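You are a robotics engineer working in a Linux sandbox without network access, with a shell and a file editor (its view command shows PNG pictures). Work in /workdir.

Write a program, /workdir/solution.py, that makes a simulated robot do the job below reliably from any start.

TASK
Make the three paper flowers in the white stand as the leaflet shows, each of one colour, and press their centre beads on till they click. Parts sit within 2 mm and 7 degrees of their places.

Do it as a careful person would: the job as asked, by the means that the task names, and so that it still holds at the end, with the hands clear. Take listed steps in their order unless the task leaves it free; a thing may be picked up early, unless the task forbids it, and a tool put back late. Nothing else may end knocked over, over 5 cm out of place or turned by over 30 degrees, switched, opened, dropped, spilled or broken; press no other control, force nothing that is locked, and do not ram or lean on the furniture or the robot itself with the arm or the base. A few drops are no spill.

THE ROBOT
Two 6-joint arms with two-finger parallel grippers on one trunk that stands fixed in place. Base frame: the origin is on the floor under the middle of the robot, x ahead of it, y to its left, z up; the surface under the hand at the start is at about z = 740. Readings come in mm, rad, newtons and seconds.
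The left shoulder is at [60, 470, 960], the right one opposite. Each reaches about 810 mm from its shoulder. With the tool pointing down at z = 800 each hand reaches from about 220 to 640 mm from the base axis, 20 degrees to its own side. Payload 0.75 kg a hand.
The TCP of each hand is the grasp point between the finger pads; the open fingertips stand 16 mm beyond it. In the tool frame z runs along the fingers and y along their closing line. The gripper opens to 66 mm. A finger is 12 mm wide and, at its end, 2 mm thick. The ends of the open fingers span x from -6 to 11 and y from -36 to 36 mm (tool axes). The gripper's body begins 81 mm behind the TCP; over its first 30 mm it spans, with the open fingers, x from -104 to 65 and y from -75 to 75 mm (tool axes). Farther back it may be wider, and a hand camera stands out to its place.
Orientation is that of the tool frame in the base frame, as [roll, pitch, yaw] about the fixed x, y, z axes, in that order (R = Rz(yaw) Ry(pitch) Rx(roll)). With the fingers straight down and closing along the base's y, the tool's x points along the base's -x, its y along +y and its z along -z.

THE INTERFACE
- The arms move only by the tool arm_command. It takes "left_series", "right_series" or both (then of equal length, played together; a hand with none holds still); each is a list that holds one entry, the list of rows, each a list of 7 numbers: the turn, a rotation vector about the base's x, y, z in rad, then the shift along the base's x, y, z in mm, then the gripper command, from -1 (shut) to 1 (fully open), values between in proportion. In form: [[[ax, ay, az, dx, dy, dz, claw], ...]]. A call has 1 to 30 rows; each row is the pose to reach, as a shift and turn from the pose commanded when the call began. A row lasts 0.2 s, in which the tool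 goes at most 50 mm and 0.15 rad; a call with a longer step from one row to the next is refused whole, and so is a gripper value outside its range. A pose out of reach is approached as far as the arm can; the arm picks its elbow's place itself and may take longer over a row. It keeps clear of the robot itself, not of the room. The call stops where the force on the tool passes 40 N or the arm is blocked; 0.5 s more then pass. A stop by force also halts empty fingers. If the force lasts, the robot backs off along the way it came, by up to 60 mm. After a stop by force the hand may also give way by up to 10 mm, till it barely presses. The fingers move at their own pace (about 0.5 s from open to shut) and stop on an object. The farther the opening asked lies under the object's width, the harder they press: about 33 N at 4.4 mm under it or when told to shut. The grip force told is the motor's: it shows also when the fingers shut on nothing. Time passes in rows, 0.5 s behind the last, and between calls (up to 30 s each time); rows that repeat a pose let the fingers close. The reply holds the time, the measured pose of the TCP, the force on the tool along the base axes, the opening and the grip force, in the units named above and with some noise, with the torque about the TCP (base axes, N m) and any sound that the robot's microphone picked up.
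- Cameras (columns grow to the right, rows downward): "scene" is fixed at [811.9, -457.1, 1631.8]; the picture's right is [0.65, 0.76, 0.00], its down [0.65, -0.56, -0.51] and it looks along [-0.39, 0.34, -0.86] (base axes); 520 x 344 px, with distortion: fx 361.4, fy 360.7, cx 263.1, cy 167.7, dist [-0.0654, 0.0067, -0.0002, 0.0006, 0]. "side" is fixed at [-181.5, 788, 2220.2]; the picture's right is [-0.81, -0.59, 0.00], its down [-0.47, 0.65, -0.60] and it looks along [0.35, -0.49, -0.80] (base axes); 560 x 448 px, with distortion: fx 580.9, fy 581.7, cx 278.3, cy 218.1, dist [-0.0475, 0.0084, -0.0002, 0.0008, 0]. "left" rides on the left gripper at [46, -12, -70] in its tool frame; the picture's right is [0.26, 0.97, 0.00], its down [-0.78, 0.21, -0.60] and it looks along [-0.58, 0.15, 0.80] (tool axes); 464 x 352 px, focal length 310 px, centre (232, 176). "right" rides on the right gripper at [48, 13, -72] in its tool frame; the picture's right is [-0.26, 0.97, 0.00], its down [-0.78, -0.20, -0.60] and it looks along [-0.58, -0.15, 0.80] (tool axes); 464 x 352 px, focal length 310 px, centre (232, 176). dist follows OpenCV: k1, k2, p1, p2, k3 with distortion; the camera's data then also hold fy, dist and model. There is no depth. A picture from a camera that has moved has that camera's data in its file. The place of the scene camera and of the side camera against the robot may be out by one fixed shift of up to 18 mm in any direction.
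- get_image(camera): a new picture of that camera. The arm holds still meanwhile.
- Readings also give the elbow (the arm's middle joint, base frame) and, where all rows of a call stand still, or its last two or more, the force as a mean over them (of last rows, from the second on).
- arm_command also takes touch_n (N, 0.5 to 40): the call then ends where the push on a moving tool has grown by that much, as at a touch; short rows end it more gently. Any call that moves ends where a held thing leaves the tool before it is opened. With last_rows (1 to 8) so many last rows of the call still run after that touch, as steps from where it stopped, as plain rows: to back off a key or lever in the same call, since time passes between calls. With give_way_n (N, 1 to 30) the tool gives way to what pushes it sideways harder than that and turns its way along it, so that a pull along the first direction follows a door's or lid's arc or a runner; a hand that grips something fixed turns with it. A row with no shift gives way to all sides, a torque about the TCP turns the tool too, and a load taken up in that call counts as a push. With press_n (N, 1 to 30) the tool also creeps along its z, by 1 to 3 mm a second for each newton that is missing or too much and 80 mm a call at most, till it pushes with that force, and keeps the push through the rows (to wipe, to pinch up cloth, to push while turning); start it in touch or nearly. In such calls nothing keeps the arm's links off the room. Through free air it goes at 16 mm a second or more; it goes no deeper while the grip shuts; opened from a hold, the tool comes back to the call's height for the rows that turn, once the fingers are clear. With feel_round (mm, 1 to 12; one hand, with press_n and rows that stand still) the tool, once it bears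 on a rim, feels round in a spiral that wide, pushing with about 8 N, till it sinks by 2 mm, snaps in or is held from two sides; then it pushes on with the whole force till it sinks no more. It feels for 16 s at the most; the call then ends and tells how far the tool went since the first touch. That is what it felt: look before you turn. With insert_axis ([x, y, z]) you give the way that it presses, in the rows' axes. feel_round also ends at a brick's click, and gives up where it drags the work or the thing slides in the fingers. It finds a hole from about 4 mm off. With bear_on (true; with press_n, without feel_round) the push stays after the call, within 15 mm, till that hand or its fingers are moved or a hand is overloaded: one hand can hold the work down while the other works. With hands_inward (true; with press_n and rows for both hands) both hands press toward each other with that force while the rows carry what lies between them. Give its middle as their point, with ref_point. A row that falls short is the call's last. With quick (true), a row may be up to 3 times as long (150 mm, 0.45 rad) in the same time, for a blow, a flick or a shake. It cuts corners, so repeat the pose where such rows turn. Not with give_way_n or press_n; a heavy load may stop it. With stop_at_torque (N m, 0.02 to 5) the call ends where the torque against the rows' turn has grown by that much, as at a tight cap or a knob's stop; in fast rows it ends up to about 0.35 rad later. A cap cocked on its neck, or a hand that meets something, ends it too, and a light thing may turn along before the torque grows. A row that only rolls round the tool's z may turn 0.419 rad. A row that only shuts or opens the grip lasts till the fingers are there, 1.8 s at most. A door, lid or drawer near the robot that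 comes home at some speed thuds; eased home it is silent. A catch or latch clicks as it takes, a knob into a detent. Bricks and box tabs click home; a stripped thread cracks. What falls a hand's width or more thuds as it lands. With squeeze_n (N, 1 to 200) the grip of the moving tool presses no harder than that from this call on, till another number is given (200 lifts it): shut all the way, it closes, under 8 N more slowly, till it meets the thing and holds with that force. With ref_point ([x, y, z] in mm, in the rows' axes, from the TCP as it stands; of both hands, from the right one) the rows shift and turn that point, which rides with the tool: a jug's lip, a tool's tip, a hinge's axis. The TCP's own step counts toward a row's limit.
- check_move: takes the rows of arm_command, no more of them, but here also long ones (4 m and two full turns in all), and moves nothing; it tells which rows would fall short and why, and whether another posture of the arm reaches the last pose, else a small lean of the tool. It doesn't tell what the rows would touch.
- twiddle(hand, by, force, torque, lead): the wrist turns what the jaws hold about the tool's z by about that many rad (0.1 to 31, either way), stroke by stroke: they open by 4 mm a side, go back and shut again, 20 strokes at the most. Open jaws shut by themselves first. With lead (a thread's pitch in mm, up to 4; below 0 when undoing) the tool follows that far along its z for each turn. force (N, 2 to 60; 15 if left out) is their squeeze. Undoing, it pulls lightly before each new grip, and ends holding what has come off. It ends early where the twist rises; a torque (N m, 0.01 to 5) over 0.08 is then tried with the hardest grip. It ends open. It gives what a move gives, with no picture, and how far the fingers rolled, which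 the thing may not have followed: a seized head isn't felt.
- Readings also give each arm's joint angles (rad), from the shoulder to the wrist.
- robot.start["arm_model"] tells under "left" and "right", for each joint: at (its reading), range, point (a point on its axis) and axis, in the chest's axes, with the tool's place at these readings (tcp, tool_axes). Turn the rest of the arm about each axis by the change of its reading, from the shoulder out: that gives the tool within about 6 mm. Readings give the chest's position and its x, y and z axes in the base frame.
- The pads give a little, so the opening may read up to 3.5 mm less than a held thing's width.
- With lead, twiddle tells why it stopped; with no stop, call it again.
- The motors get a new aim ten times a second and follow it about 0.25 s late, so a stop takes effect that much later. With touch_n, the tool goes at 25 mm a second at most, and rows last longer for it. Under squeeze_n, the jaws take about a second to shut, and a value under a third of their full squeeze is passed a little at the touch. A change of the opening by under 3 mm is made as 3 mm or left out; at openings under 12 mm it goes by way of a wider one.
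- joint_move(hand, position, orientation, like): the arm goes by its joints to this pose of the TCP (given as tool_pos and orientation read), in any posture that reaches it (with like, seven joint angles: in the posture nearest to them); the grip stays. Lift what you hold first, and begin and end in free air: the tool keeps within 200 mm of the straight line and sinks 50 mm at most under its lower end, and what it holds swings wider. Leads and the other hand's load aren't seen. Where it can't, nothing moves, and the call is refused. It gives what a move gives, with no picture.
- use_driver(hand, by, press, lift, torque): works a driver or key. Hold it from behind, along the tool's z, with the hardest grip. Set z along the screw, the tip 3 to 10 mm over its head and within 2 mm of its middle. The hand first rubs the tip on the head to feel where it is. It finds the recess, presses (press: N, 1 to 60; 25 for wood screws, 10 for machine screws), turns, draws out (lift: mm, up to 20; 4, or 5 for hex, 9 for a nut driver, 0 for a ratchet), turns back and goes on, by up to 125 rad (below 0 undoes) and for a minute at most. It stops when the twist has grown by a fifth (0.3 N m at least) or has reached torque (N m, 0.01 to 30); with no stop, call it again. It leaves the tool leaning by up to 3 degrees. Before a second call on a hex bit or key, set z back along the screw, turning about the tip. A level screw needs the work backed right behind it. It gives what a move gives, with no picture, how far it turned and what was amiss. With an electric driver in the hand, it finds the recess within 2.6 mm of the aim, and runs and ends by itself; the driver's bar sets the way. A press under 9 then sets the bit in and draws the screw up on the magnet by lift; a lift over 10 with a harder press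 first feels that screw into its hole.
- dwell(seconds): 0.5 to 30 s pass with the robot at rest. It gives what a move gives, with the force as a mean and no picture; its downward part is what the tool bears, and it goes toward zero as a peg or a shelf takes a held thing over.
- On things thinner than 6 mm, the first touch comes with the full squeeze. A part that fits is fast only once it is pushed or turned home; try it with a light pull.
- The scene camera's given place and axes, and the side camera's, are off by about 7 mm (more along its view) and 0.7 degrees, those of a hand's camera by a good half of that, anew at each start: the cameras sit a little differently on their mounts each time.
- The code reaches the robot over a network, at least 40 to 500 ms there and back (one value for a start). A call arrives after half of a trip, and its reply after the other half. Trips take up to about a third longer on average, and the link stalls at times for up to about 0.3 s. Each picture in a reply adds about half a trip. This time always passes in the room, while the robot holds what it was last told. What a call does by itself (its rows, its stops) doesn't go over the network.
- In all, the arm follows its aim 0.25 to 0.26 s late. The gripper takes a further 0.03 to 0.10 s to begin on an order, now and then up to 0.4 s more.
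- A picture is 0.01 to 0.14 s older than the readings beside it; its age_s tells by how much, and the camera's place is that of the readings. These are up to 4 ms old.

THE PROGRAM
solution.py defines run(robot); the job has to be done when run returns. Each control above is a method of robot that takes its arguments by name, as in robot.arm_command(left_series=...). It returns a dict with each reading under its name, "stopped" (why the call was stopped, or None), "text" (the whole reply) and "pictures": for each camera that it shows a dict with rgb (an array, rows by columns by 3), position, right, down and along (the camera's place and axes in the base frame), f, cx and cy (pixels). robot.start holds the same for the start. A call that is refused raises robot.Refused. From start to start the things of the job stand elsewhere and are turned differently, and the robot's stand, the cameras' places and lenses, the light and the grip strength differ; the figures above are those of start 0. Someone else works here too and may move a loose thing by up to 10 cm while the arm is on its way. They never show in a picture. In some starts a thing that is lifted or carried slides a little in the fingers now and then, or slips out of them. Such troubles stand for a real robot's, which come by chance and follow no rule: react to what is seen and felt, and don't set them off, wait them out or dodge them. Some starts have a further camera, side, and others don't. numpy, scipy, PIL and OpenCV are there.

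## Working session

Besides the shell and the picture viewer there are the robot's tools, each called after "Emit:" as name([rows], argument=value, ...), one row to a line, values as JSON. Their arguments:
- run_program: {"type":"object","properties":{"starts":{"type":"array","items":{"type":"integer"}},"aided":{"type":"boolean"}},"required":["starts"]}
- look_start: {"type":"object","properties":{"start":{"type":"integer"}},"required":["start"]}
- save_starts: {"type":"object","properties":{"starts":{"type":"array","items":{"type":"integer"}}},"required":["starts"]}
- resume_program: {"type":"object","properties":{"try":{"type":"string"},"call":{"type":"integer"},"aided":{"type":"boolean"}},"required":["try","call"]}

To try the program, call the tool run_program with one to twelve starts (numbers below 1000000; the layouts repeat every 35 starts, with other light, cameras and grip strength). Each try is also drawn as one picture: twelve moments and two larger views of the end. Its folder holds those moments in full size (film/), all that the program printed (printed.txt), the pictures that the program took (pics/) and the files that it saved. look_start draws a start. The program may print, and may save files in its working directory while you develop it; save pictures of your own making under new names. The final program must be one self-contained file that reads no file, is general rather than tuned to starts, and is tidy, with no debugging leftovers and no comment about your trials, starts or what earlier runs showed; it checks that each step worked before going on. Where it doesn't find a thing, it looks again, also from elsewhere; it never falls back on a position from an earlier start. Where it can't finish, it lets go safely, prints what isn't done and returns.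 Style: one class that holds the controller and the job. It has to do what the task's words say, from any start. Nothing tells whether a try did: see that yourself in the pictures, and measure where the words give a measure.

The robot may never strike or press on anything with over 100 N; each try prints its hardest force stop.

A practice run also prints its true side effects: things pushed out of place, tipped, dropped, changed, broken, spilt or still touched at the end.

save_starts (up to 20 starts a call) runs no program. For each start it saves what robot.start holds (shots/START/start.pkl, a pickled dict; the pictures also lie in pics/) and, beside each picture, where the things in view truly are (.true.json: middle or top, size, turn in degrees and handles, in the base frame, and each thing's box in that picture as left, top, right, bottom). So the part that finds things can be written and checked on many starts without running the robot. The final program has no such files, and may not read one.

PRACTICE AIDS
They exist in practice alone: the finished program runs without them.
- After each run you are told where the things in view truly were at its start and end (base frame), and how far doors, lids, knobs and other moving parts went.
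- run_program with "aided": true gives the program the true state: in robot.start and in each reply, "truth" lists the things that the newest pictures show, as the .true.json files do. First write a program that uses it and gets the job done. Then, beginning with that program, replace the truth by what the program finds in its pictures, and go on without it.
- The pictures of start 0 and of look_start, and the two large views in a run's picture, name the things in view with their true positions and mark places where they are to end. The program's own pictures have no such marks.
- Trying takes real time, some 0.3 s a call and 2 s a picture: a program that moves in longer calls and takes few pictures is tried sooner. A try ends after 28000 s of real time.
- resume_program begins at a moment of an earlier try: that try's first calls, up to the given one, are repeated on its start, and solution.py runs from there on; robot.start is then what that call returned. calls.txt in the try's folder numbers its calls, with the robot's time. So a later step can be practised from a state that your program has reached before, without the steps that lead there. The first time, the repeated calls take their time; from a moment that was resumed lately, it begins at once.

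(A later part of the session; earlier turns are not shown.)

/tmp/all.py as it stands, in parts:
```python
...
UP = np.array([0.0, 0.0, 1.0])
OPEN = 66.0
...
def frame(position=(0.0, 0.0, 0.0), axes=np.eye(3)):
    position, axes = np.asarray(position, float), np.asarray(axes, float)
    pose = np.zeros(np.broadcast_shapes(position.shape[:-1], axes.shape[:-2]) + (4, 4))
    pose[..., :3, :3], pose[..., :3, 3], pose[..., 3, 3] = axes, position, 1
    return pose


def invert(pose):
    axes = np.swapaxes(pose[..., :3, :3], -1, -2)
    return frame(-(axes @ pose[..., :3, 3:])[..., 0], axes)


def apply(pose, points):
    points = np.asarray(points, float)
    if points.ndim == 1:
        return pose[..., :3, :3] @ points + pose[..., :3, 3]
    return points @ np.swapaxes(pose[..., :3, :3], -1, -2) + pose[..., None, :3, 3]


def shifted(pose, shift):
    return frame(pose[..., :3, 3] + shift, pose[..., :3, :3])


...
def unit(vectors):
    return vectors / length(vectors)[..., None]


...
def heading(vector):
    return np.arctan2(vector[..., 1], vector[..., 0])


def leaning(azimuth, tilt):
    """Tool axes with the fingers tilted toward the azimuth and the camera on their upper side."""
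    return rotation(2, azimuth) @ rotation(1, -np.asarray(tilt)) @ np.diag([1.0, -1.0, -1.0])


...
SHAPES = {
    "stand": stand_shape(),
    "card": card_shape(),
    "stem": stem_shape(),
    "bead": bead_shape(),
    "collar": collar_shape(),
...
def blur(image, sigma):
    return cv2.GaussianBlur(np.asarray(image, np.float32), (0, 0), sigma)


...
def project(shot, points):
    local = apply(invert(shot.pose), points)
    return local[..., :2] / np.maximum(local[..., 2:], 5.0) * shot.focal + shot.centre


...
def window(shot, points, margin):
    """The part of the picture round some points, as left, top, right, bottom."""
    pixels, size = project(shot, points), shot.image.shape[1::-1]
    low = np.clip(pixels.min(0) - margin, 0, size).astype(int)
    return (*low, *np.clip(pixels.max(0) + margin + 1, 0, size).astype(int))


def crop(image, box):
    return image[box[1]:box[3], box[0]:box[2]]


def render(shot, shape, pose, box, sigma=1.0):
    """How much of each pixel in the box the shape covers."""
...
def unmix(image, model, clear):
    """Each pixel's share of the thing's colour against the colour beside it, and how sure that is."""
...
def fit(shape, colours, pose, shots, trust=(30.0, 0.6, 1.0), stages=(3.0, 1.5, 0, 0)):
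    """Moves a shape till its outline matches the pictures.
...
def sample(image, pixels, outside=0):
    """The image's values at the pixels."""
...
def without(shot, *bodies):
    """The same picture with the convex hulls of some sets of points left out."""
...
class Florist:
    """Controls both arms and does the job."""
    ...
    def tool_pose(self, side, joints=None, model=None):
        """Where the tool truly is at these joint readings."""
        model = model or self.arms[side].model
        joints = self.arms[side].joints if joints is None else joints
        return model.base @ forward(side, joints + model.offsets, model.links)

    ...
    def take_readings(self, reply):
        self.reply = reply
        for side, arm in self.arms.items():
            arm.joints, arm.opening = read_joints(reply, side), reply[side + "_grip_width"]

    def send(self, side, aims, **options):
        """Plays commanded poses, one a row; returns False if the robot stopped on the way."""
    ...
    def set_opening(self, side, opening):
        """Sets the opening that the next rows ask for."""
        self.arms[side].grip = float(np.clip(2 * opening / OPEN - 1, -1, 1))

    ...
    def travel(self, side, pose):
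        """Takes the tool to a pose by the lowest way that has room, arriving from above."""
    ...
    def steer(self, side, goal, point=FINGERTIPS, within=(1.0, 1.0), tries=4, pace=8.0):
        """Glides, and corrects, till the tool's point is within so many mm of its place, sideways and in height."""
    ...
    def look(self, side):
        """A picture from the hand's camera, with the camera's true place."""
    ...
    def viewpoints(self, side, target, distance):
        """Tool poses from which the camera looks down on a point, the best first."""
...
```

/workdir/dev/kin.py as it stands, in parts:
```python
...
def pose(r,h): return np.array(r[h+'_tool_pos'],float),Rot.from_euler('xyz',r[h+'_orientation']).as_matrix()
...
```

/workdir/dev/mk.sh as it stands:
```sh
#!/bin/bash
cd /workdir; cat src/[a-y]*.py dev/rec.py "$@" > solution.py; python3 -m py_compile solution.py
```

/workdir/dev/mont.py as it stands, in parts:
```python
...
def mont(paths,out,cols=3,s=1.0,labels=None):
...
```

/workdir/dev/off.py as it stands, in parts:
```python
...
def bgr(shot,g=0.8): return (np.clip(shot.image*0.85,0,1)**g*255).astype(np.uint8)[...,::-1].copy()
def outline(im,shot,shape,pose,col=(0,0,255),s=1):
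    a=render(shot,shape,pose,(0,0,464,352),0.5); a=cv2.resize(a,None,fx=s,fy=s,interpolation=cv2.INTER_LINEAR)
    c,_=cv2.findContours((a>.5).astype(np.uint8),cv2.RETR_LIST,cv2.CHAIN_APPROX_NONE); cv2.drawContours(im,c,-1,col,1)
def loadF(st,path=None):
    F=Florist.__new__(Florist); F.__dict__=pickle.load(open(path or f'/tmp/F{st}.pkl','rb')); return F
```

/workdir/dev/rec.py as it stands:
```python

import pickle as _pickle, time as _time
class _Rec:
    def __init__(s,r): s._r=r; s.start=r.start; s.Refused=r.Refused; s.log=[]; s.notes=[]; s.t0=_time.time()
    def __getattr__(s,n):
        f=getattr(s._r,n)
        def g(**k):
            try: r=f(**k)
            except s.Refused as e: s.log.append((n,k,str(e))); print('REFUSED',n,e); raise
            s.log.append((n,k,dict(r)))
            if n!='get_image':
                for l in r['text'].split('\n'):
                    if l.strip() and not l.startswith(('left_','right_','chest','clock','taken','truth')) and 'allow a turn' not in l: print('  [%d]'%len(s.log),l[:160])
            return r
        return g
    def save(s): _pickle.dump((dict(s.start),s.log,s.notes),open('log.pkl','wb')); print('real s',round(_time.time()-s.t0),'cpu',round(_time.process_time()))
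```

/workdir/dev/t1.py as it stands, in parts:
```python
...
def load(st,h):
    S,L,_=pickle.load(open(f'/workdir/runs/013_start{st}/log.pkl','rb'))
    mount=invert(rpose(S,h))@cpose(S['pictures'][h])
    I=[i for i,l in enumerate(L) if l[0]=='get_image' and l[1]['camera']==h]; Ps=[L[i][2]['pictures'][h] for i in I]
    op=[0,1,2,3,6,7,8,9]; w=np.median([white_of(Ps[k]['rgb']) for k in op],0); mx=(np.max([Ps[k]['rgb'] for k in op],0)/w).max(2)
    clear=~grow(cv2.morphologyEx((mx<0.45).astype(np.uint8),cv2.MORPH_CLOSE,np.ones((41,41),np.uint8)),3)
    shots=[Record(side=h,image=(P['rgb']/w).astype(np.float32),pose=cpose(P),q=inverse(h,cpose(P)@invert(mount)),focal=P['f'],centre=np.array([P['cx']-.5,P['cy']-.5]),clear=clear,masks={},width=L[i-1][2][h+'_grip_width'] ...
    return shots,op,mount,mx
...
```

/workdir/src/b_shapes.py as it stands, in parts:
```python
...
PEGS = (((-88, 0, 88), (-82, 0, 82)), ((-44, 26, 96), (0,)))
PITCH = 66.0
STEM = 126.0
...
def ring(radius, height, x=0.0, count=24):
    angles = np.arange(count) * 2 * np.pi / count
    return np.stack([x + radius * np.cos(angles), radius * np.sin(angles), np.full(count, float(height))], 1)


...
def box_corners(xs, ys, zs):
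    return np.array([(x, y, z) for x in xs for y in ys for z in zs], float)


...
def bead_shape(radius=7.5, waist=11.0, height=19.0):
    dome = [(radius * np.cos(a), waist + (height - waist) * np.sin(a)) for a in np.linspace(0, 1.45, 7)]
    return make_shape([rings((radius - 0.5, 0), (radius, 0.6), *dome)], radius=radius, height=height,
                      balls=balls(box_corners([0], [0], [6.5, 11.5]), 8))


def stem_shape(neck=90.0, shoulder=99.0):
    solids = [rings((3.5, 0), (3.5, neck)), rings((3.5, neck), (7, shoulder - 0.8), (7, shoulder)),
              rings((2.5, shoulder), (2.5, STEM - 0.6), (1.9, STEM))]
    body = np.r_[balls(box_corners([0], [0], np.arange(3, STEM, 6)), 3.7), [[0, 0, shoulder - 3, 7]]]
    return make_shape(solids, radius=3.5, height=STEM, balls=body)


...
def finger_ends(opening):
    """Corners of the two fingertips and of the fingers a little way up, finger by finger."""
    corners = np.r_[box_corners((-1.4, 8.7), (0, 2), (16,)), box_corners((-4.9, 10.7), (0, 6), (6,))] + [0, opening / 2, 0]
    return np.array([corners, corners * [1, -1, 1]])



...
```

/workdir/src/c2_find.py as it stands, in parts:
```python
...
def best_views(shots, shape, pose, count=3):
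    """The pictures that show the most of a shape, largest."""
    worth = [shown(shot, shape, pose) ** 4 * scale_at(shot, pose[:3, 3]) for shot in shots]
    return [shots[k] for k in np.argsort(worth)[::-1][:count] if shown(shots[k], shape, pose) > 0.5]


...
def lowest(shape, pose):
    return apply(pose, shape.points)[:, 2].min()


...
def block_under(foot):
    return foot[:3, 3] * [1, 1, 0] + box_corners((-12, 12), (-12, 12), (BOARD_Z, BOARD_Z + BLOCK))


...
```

```bash
cd /workdir && mkdir -p states && cp /tmp/G*.pkl states/ && cat >> dev/rec.py <<'E'

def _begin(robot,path):
    r=_Rec(robot); F=Florist.__new__(Florist); F.__dict__=_pickle.load(open(path,'rb')); F.robot=r; F.take_readings(robot.start); r.shots=[]
    return r,F
_look=Florist.look
def _look2(self,side):
    s=_look(self,side); r=self.robot
    if hasattr(r,'log'):
        s.call=len(r.log); r.__dict__.setdefault('shots',[]).append(Record(**{**vars(s),'image':s.image.astype(np.float16),'masks':{}}))
    return s
Florist.look=_look2
def _end(r,F):
    F.robot=None
    for s in F.overview: s.masks={}
    _pickle.dump(F.__dict__,open('state.pkl','wb')); _pickle.dump(r.__dict__.get('shots',[]),open('shots.pkl','wb')); r.save(); print('calls',len(r.log))
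def _p(T):
    return '%s tilt %.1f az %.0f yaw %.1f'%(T[:3,3].round(1).tolist(),np.degrees(np.arccos(np.clip(abs(T[2,2]),0,1))),np.degrees(heading(T[:,2])),np.degrees(heading(T[:,0])))
E
cat >> dev/off.py <<'E'
def shots_of(run):
    S=pickle.load(open(f'/workdir/runs/{run}/shots.pkl','rb'))
    for s in S: s.image=s.image.astype(np.float32)
    return S
def log_of(run): return pickle.load(open(f'/workdir/runs/{run}/log.pkl','rb'))
def _p(T):
    return '%s tilt %.1f az %.0f yaw %.1f'%(T[:3,3].round(1).tolist(),np.degrees(np.arccos(np.clip(abs(T[2,2]),0,1))),np.degrees(heading(T[:,2])),np.degrees(heading(T[:,0])))
E
cat > dev/e9.py <<'E'
def run(robot):
    r,F=_begin(robot,'/workdir/states/G0.pkl'); h='right'; arm=F.arms[h]
    try:
        F.set_opening(h,0)
        for tilt in (0,35,-35):
            az=np.radians(90 if tilt>=0 else 250); R=leaning(az,np.radians(tilt))
            low=apply(frame(axes=R),finger_ends(0).reshape(-1,3)); tip=finger_ends(0).reshape(-1,3)[np.argmin(low[:,2])]*[1,0,1]
            at=lambda z:frame(np.array([310,-70,740+z])-R@tip,R)
            F.travel(h,at(25)); F.steer(h,at(8),tip); o=[]
            a0=arm.aim
            for k in range(1,17):
                F.send(h,[shifted(a0,-k*UP)]*2); o.append('%.1f'%(apply(F.tool_pose(h),tip)[2]-740))
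            print('tilt',tilt,' '.join(o),'opening',arm.opening); F.look(h)
            F.steer(h,at(25),tip,within=(3,3))
        F.set_opening(h,OPEN)
        for k in (-1,0,1):
            F.travel(h,F.viewpoints(h,apply(F.stand.pose,[k*75,0,0]),135)[0]); F.look(h)
        for P in F.parts:
            if P.kind=='bead':
                T=F.viewpoints(h,P.pose[:3,3],125)[0]; F.travel(h,T); F.look(h)
                F.travel(h,shifted(T,-45*unit(T[:3,2]*[1,1,0]))); F.look(h)
        P=F.parts[0]; F.travel(h,F.viewpoints(h,P.pose[:3,3],215)[0]); F.look(h)
        P=F.parts[2]
        for a in (60,-30):
            R=leaning(np.radians(a),np.radians(55)); F.travel(h,frame(P.pose[:3,3]+[0,0,115]-R@[0,0,45],R)); F.look(h)
    finally: _end(r,F)
E
dev/mk.sh dev/e9.py; tail -3 runs/015_start0/calls.txt
```

```text
44 77.1 s arm_command
45 77.4 s get_image
46 80.3 s arm_command
```

Emit:
resume_program(try="015_start0", call=46)

```text
start 0: the program ran to its end; ended at 222 s after 91 calls; force stops 0; side effects: none; picture: runs/016_start0/film.png
truly, at the start (base frame, mm): white flower stand middle [457.0, -30.0, 763.0], turned -87.0 degrees; moss card middle [382.0, -300.0, 757.0], turned -90.0 degrees; flower stem middle [585.0, -385.0, 811.0], turned -90.0 degrees; leaf collar middle [693.0, -280.0, 744.0], turned -164.0 degrees; large petal cup middle [471.0, 254.0, 754.0], turned 89.0 degrees; middle petal cup middle [413.0, 342.0, 754.0], turned -77.0 degrees; small petal cup middle [631.0, 329.0, 754.0], turned 91.0 degrees; flower stem middle [515.0, -385.0, 811.0], turned -90.0 degrees; leaf collar middle [515.0, -300.0, 752.0], turned -90.0 degrees; large petal cup middle [610.0, 73.0, 746.0], turned 174.0 degrees; middle petal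 cup middle [458.0, 143.0, 754.0], turned -44.0 degrees; small petal cup middle [408.0, 260.0, 754.0], turned -49.0 degrees; flower stem middle [445.0, -385.0, 811.0], turned -90.0 degrees; leaf collar middle [502.0, -227.0, 752.0], turned 176.0 degrees; large petal cup middle [377.0, 130.0, 751.0], turned 54.0 degrees; middle petal cup middle [584.0, 249.0, 754.0], turned -55.0 degrees
truly, at the end (base frame, mm): white flower stand middle [457.0, -30.0, 763.0], turned -87.0 degrees; moss card middle [382.0, -300.0, 757.0], turned -90.0 degrees; flower stem middle [585.0, -385.0, 811.0], turned -90.0 degrees; leaf collar middle [693.0, -280.0, 744.0], turned -164.0 degrees; large petal cup middle [471.0, 254.0, 754.0], turned 89.0 degrees; middle petal cup middle [413.0, 342.0, 754.0], turned -77.0 degrees; small petal cup middle [631.0, 329.0, 754.0], turned 91.0 degrees; flower stem middle [515.0, -385.0, 811.0], turned -90.0 degrees; leaf collar middle [515.0, -300.0, 752.0], turned -90.0 degrees; large petal cup middle [610.0, 73.0, 746.0], turned 174.0 degrees; middle petal cup middle [458.0, 143.0, 754.0], turned -44.0 degrees; small petal cup middle [408.0, 260.0, 754.0], turned -49.0 degrees; flower stem middle [445.0, -385.0, 811.0], turned -90.0 degrees; leaf collar middle [502.0, -227.0, 752.0], turned 176.0 degrees; large petal cup middle [377.0, 130.0, 751.0], turned 54.0 degrees; middle petal cup middle [584.0, 249.0, 754.0], turned -55.0 degrees
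tilt 0 8.5 8.3 8.2 6.0 5.8 4.2 4.0 2.6 1.4 0.1 -0.7 -0.7 -0.8 -0.8 -0.8 -0.8 opening 0.0
tilt 35 8.0 7.2 5.7 4.9 2.8 1.5 1.5 0.2 0.1 0.0 0.1 0.0 0.1 0.0 0.0 -0.0 opening 0.0
tilt -35 9.2 10.0 10.6 11.2 10.7 9.7 9.1 9.3 6.9 6.5 5.2 4.4 3.6 2.2 2.2 0.6 opening 0.0
real s 193 cpu 2
calls 91
```

```bash
cd /workdir && cat > dev/show.py <<'E'
exec(open('/workdir/dev/off.py').read())
S=shots_of(sys.argv[1]); idx=eval(sys.argv[2]) if len(sys.argv)>2 else range(len(S)); cols=int(sys.argv[3]) if len(sys.argv)>3 else 4; sc=float(sys.argv[4]) if len(sys.argv)>4 else 1
idx=[i for i in idx if i<len(S)]
mont([bgr(S[i]) for i in idx],'view/a.png',cols,sc,['%d:%d'%(i,S[i].call) for i in idx])
E
python3 dev/show.py 016_start0 "range(3,15)"
```

```text
(no output)
```

View /workdir/view/a.png

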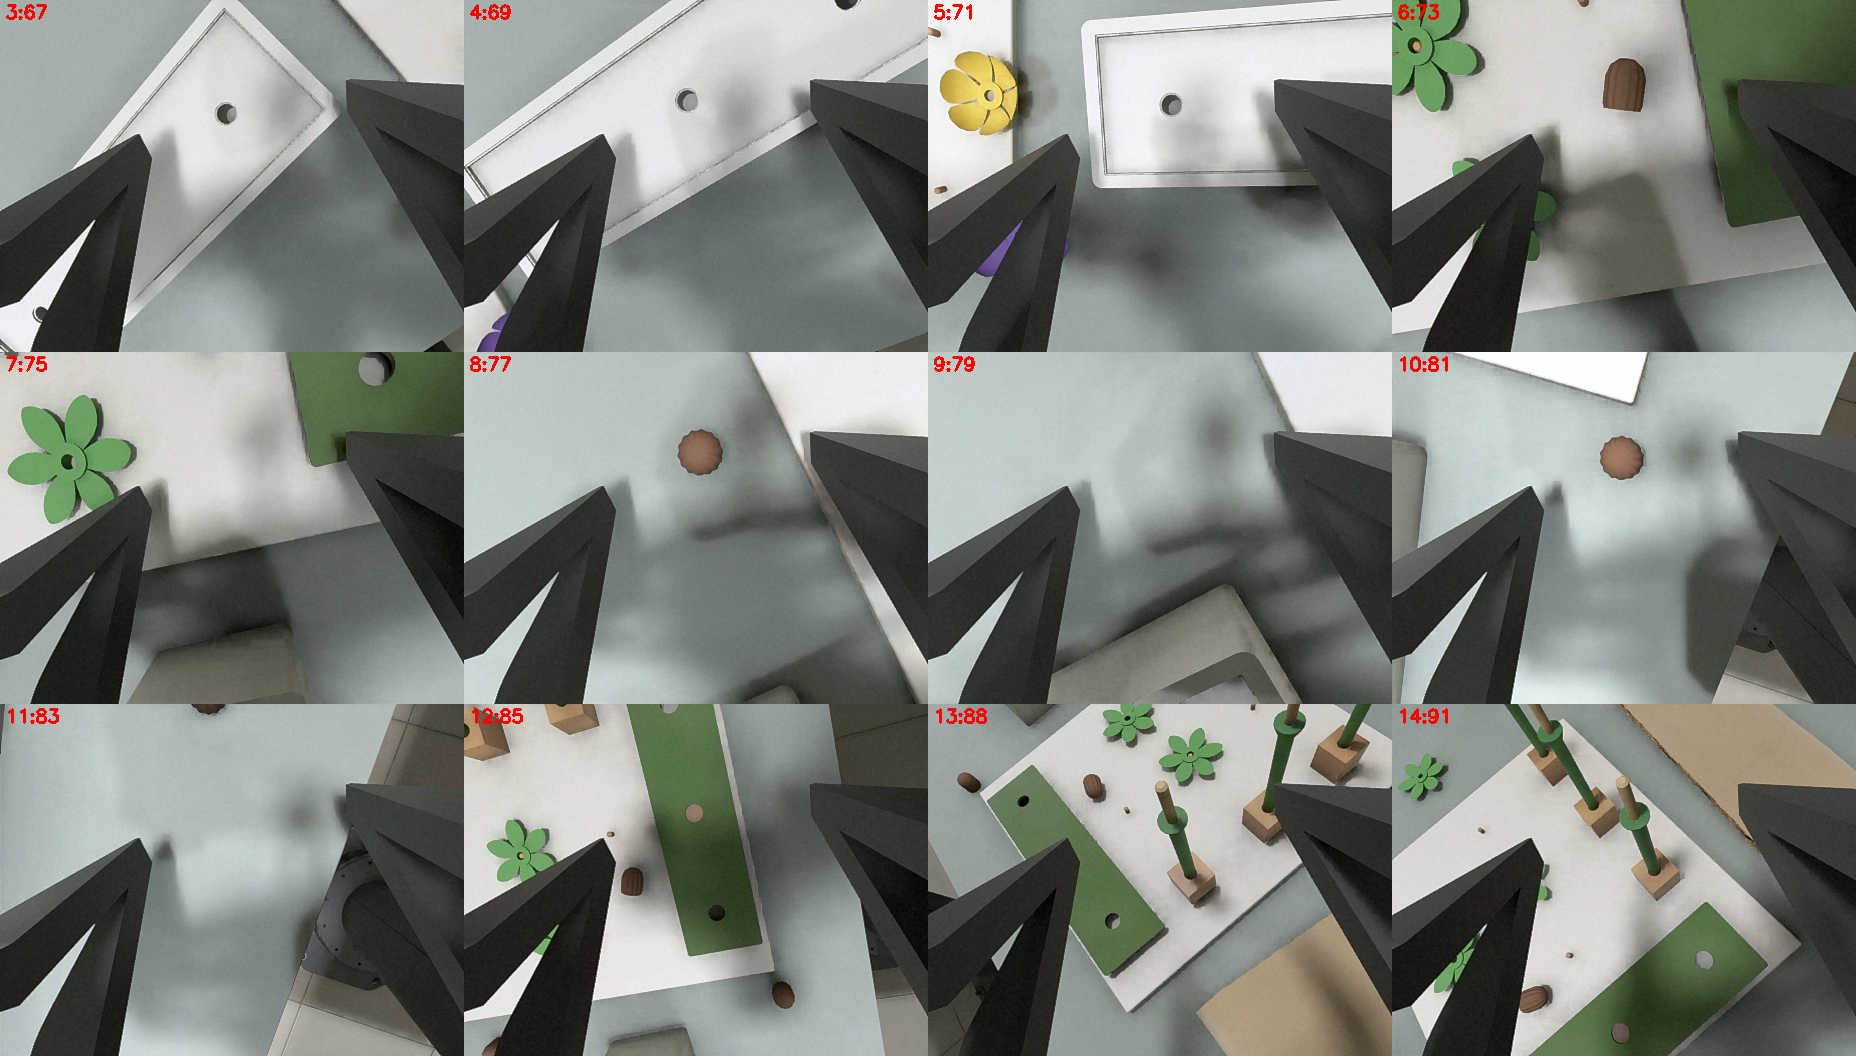

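```bash
cd /workdir && cat >> dev/off.py <<'E'
def rectify(s,T,xr,yr,k=8,gamma=0.8):
    xs=np.arange(*xr,1/k); ys=np.arange(*yr,1/k); P=np.dstack([*np.meshgrid(xs,ys),np.zeros((len(ys),len(xs)))])
    px=project(s,apply(T,P)).astype(np.float32); return cv2.remap(bgr(s,gamma),px[...,0],px[...,1],cv2.INTER_CUBIC)
E
cat > dev/t16.py <<'E'
exec(open('/workdir/dev/off.py').read())
S=shots_of('016_start0'); F=loadF(0,'states/G0.pkl'); T=F.stand.pose; ims=[]
for s in S[3:6]:
    im=rectify(s,T,(-115,115),(-42,42),7,2.0)
    for x in (-105,-98,-66,0,66,98,105): cv2.line(im,(int((x+115)*7),0),(int((x+115)*7),40),(0,0,255),1); cv2.line(im,(int((x+115)*7),250),(int((x+115)*7),270),(0,0,255),1)
    for y in (-34,-27,0,27,34):
        for x in range(0,1600,200): cv2.line(im,(x,int((y+42)*7)),(x+20,int((y+42)*7)),(0,0,255),1)
    ims.append(im)
mont(ims,'view/a.png',1)
E
python3 dev/t16.py
```

```text
(no output)
```

View /workdir/view/a.png

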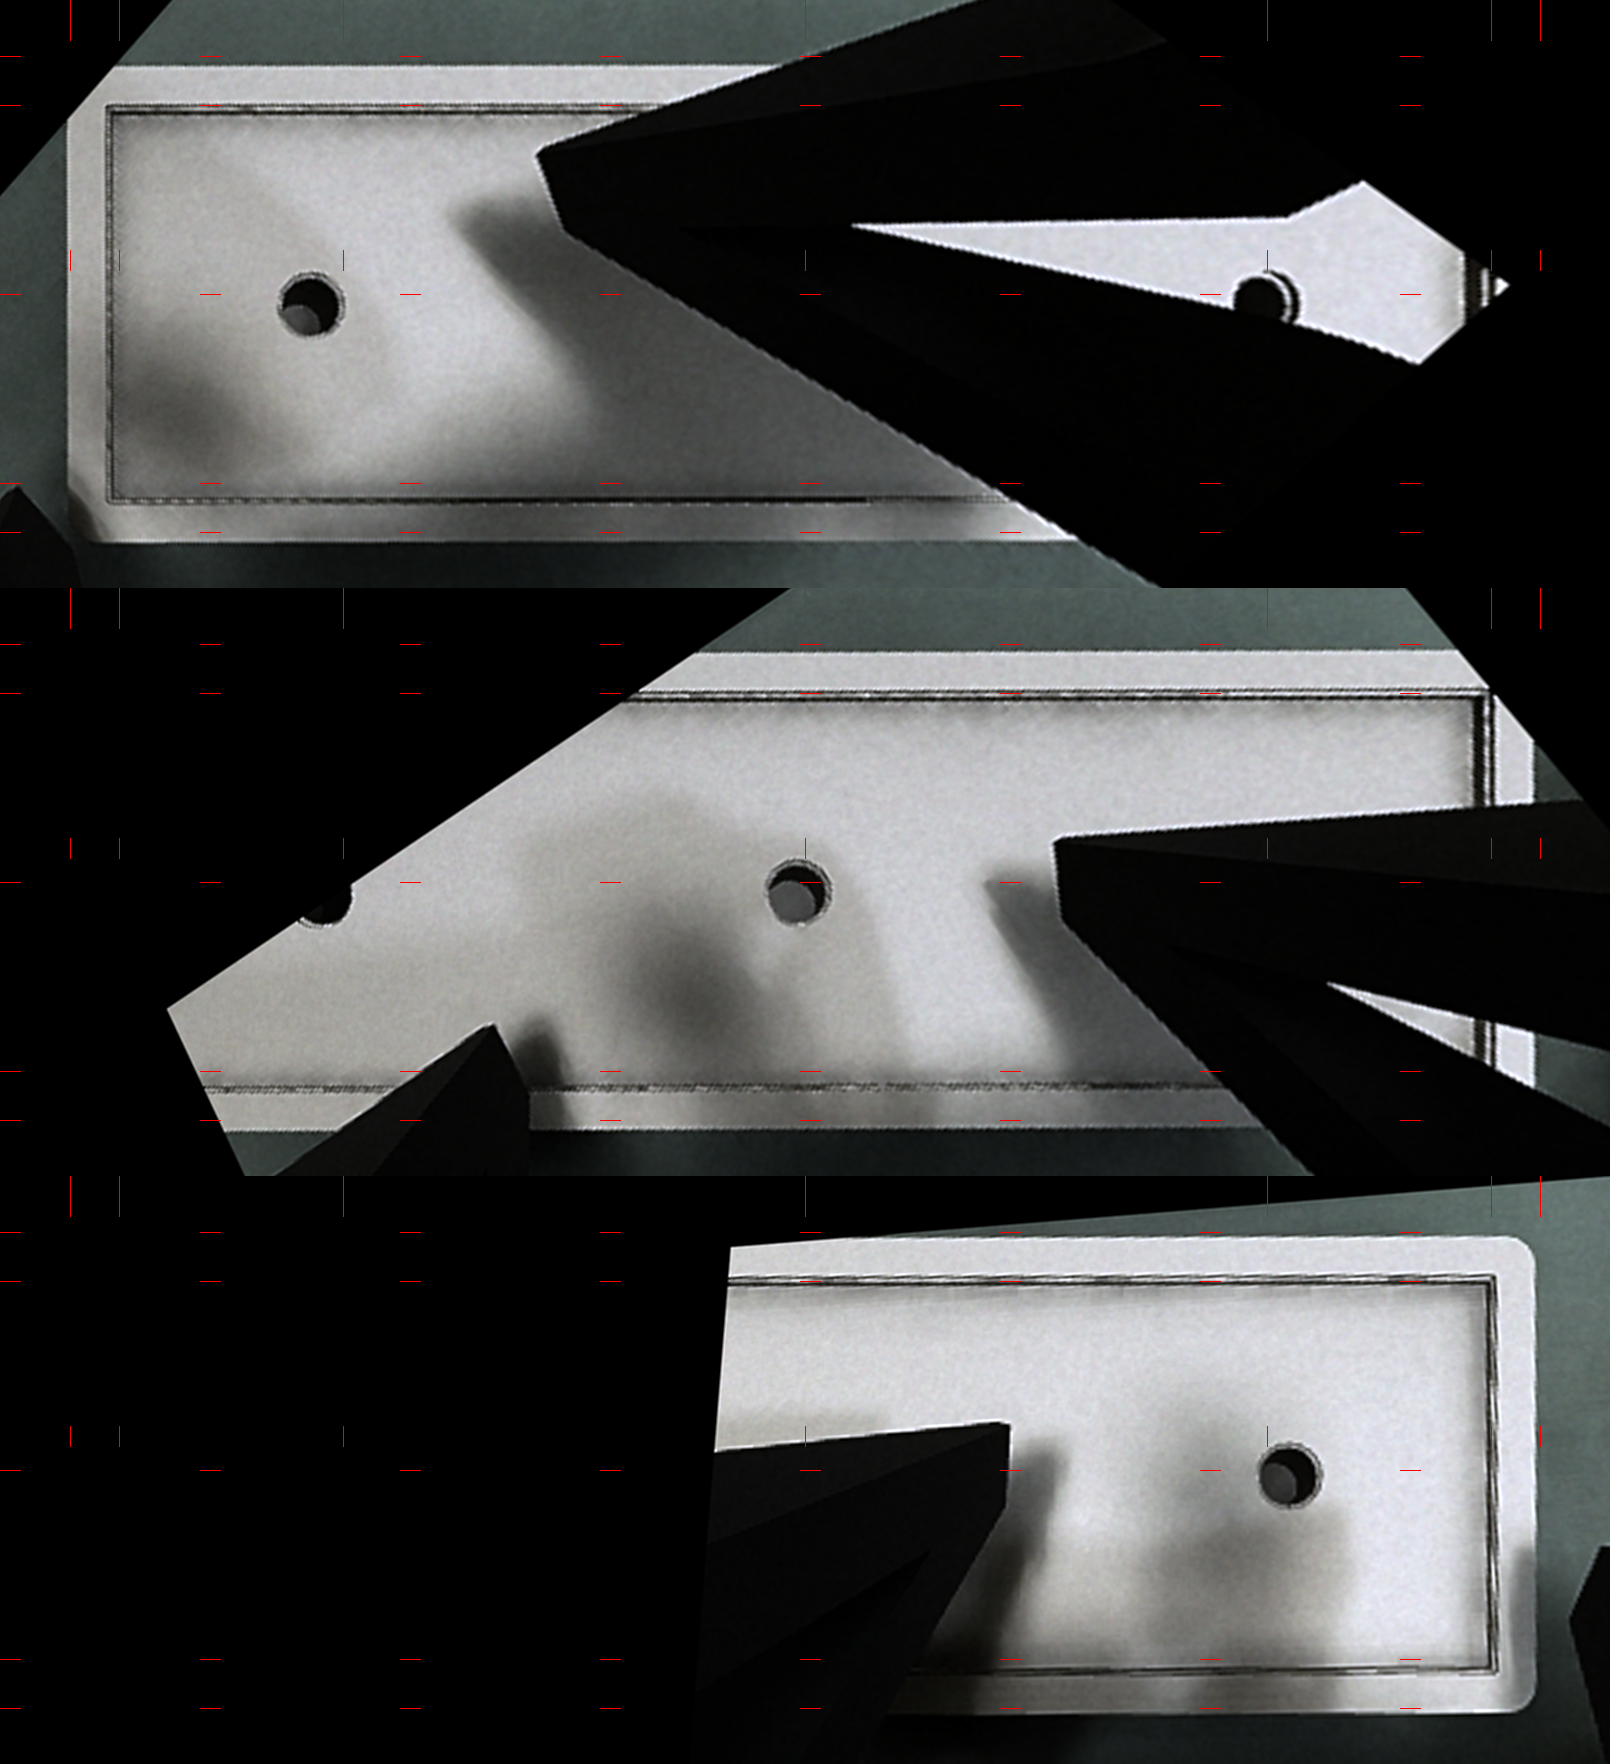

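```bash
cd /workdir && sed -i 's/^PITCH = 66.0/PITCH = 70.0\nRECESS = 3.0/' src/b_shapes.py && cat >> src/c2_find.py <<'E'


def smooth_sample(image, pixels):
    pixels = np.asarray(pixels, np.float32).reshape(len(pixels), -1, 2)
    return cv2.remap(image, pixels[..., 0], pixels[..., 1], cv2.INTER_LINEAR, borderMode=cv2.BORDER_REPLICATE)


def find_hole(shot, guess, reach):
    """The middle of a countersunk hole of the stand within reach of a guess, at the guess's height, or None."""
    shade = np.log(blur(shot.image.mean(2), 0.5) + 0.02)
    outward = ring(1, 0, count=32)

    def rim(places, radius, sunk):
        inner, outer = (project(shot, places[:, None] + outward * (radius + step) - sunk * UP) for step in (-0.35, 0.35))
        rise = np.tanh((smooth_sample(shade, outer) - smooth_sample(shade, inner)) / 0.15)
        return (rise * sample(shot.clear, outer)).mean(1)

    for span, step in ((reach, 0.4), (0.5, 0.08)):
        steps = np.arange(-span, span + 0.01, step)
        places = guess + box_corners(steps, steps, [0])
        scores = rim(places, 3.85, 0.9) + rim(places, 4.8, 0)
        guess = places[np.argmax(scores)]
    print('hole score', scores.max().round(2))
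    return guess if scores.max() > 0.5 else None
E
cat > dev/t16.py <<'E'
exec(open('/workdir/dev/off.py').read())
S=shots_of('016_start0'); F=loadF(0,'states/G0.pkl'); T=F.stand.pose; ims=[]
for s,k in zip(S[3:6],(-1,0,1)):
    p=find_hole(s,apply(T,[k*70,0,-3]),6); print(p,apply(invert(T),p))
    im=rectify(s,frame(p),(-8,8),(-8,8),25,1.5); cv2.circle(im,(200,200),120,(0,0,255),1); ims.append(im)
# bead shape
B=[P for P in F.parts if P.kind=='bead']
for rad,waist,h in ((7.5,11,19),(7.5,12,19),(7.7,11,20),(7.5,13,20),(7.5,12,20),(7.5,12,21),(7.8,12,20),(7.8,13,21)):
    sh=bead_shape(rad,waist,h); o=[]
    for P,v in zip(B,([S[6],S[12],S[13],S[14]],[S[8]],[S[10],S[13],S[12]])):
        v=v+best_views(F.overview,sh,P.pose,3)
        pose,miss=fit(sh,['brown'],P.pose,v,(5,.5,1e-3),(2,1,0,0)); o.append('%.3f t%.0f z%.1f'%(miss,np.degrees(np.arccos(pose[2,2])),lowest(sh,pose)))
        if P is B[0] and (rad,waist,h)==(7.5,12,20):
            im=cv2.resize(bgr(S[6]),None,fx=5,fy=5,interpolation=cv2.INTER_CUBIC); outline(im,S[6],sh,pose,s=5); ims.append(im[220:620,960:1360])
    print(rad,waist,h,o)
mont(ims,'view/a.png',4)
E
python3 dev/t16.py
```

```text
hole score 1.81
[ 455.1  -102.52  784.  ] [-70.58   1.34  -3.  ]
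hole score 1.65
[450.86 -32.98 784.  ] [-0.91  1.2  -3.  ]
hole score 1.85
[447.02  37.12 784.  ] [69.3   0.63 -3.  ]
7.5 11 19 ['0.035 t88 z747.9', '0.050 t10 z741.7', '0.103 t7 z740.5']
7.5 12 19 ['0.046 t89 z747.9', '0.054 t11 z740.9', '0.113 t8 z740.0']
7.7 11 20 ['0.086 t90 z747.1', '0.080 t10 z739.8', '0.136 t5 z739.4']
7.5 13 20 ['0.089 t91 z747.3', '0.061 t11 z740.1', '0.123 t7 z739.0']
7.5 12 20 ['0.081 t91 z747.5', '0.058 t11 z741.0', '0.115 t7 z739.6']
7.5 12 21 ['0.113 t90 z747.1', '0.054 t11 z740.5', '0.120 t5 z739.1']
7.8 12 20 ['0.107 t91 z746.7', '0.104 t9 z738.2', '0.165 t6 z738.6']
7.8 13 21 ['0.148 t91 z745.8', '0.105 t9 z737.0', '0.174 t5 z737.6']
```

View /workdir/view/a.png

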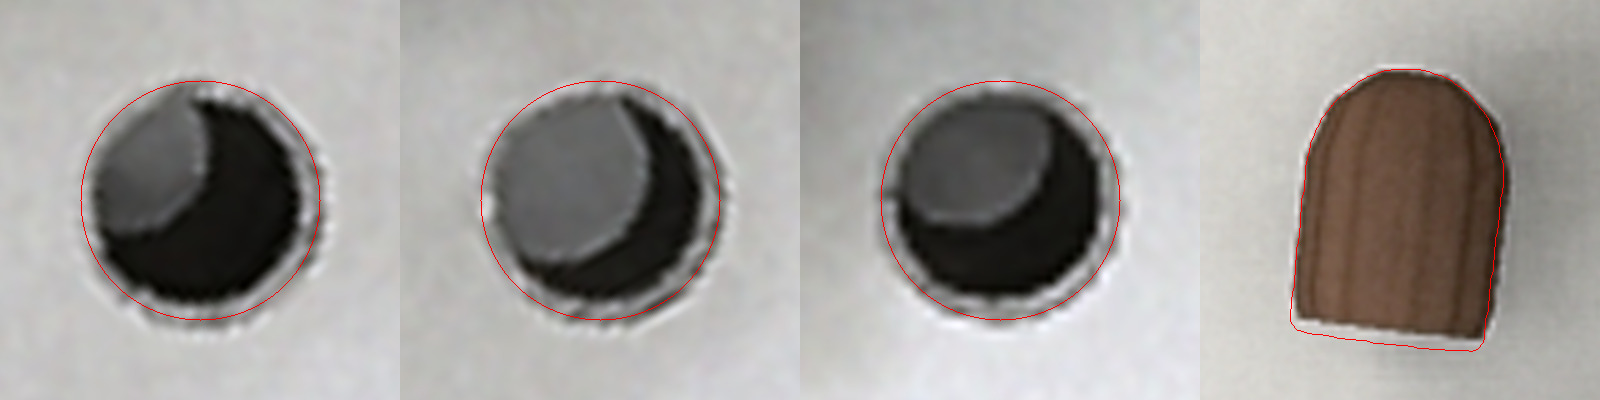

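```bash
cd /workdir && sed -i 's/rim(places, 3.85, 0.9) + rim(places, 4.8, 0)/rim(places, 4.1, 0.9) + 0.7 * rim(places, 5.15, 0)/' src/c2_find.py && cat > dev/t16.py <<'E'
exec(open('/workdir/dev/off.py').read())
S=shots_of('016_start0'); F=loadF(0,'states/G0.pkl'); T=F.stand.pose; ims=[]
for s,k in zip(S[3:6],(-1,0,1)):
    p=find_hole(s,apply(T,[k*70,0,-3]),6); print(p,apply(invert(T),p))
def soft(sh,pose,v):
    e=0
    for s in v:
        box=window(s,apply(pose,sh.points),6); m=render(s,sh,pose,box); a,w=unmix(crop(s.image,box),m,crop(s.clear,box)); e+=(w*(a-m)**2).sum()
    return e
B=[P for P in F.parts if P.kind=='bead']
v=[S[6],S[12],S[13],S[14]]
for rad in (7.1,7.3,7.5):
  for waist,h in ((10,17.5),(10,18),(10.5,18),(11,18),(11,18.5),(11,19)):
    sh=bead_shape(rad,waist,h); pose,miss=fit(sh,['brown'],B[0].pose,v,(5,.5,1e-3),(2,1,0,0,0)); print(rad,waist,h,'%.3f t%.0f z%.1f %.1f'%(miss,np.degrees(np.arccos(pose[2,2])),lowest(sh,pose),soft(sh,pose,v)))
P=F.parts[2]; v=[without(s,block_under(P.pose)) for s in S[13:15]]
for neck,sh_ in ((90,99),(90,97),(92,99),(94,99),(92,101),(94,101)):
    sh=stem_shape(neck,sh_); pose,miss=fit(sh,['green','wood'],P.pose,v,(3,.02,1e-3),(2,1,1)); print(neck,sh_,miss,_p(pose))
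for s in S[13:15]:
    c=project(s,apply(pose,[0,0,70])).astype(int); im=cv2.resize(bgr(s),None,fx=5,fy=5,interpolation=cv2.INTER_CUBIC); outline(im,s,SHAPES['stem'],pose,s=5); ims.append(im[c[1]*5-350:c[1]*5+400,c[0]*5-250:c[0]*5+250])
mont(ims,'view/a.png',4)
E
python3 dev/t16.py
```

```text
hole score 1.5
[ 455.18 -102.44  784.  ] [-70.5    1.25  -3.  ]
hole score 1.43
[450.86 -32.98 784.  ] [-0.91  1.2  -3.  ]
hole score 1.52
[447.02  37.2  784.  ] [69.38  0.62 -3.  ]
7.1 10 17.5 0.024 t77 z748.6 137.4
7.1 10 18 0.019 t81 z748.5 122.2
7.1 10.5 18 0.017 t82 z748.7 112.1
7.1 11 18 0.016 t82 z748.7 107.6
7.1 11 18.5 0.016 t86 z748.7 99.8
7.1 11 19 0.022 t87 z748.7 99.9
7.3 10 17.5 0.012 t78 z748.1 98.2
7.3 10 18 0.011 t81 z748.1 84.7
7.3 10.5 18 0.010 t82 z748.2 78.5
7.3 11 18 0.011 t82 z748.2 74.3
7.3 11 18.5 0.012 t86 z748.2 70.0
7.3 11 19 0.025 t86 z748.0 78.0
7.5 10 17.5 0.013 t78 z747.6 73.6
7.5 10 18 0.014 t81 z747.7 62.2
7.5 10.5 18 0.014 t82 z747.7 60.4
7.5 11 18 0.016 t82 z747.7 58.5
7.5 11 18.5 0.019 t86 z747.8 55.1
7.5 11 19 0.036 t85 z747.4 70.8
90 99 0.19597115 [439.4, -387.3, 746.4] tilt 0.3 az -22 yaw -0.0
90 97 0.22387272 [439.6, -387.2, 747.6] tilt 0.2 az -50 yaw 0.0
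92 99 0.1956406 [439.4, -387.3, 746.4] tilt 0.2 az -30 yaw -0.0
94 99 0.1955841 [439.4, -387.3, 746.4] tilt 0.3 az -18 yaw -0.0
92 101 0.19799162 [439.0, -387.5, 745.7] tilt 0.5 az 3 yaw 0.0
94 101 0.1981935 [439.0, -387.5, 745.7] tilt 0.4 az 2 yaw -0.0
```

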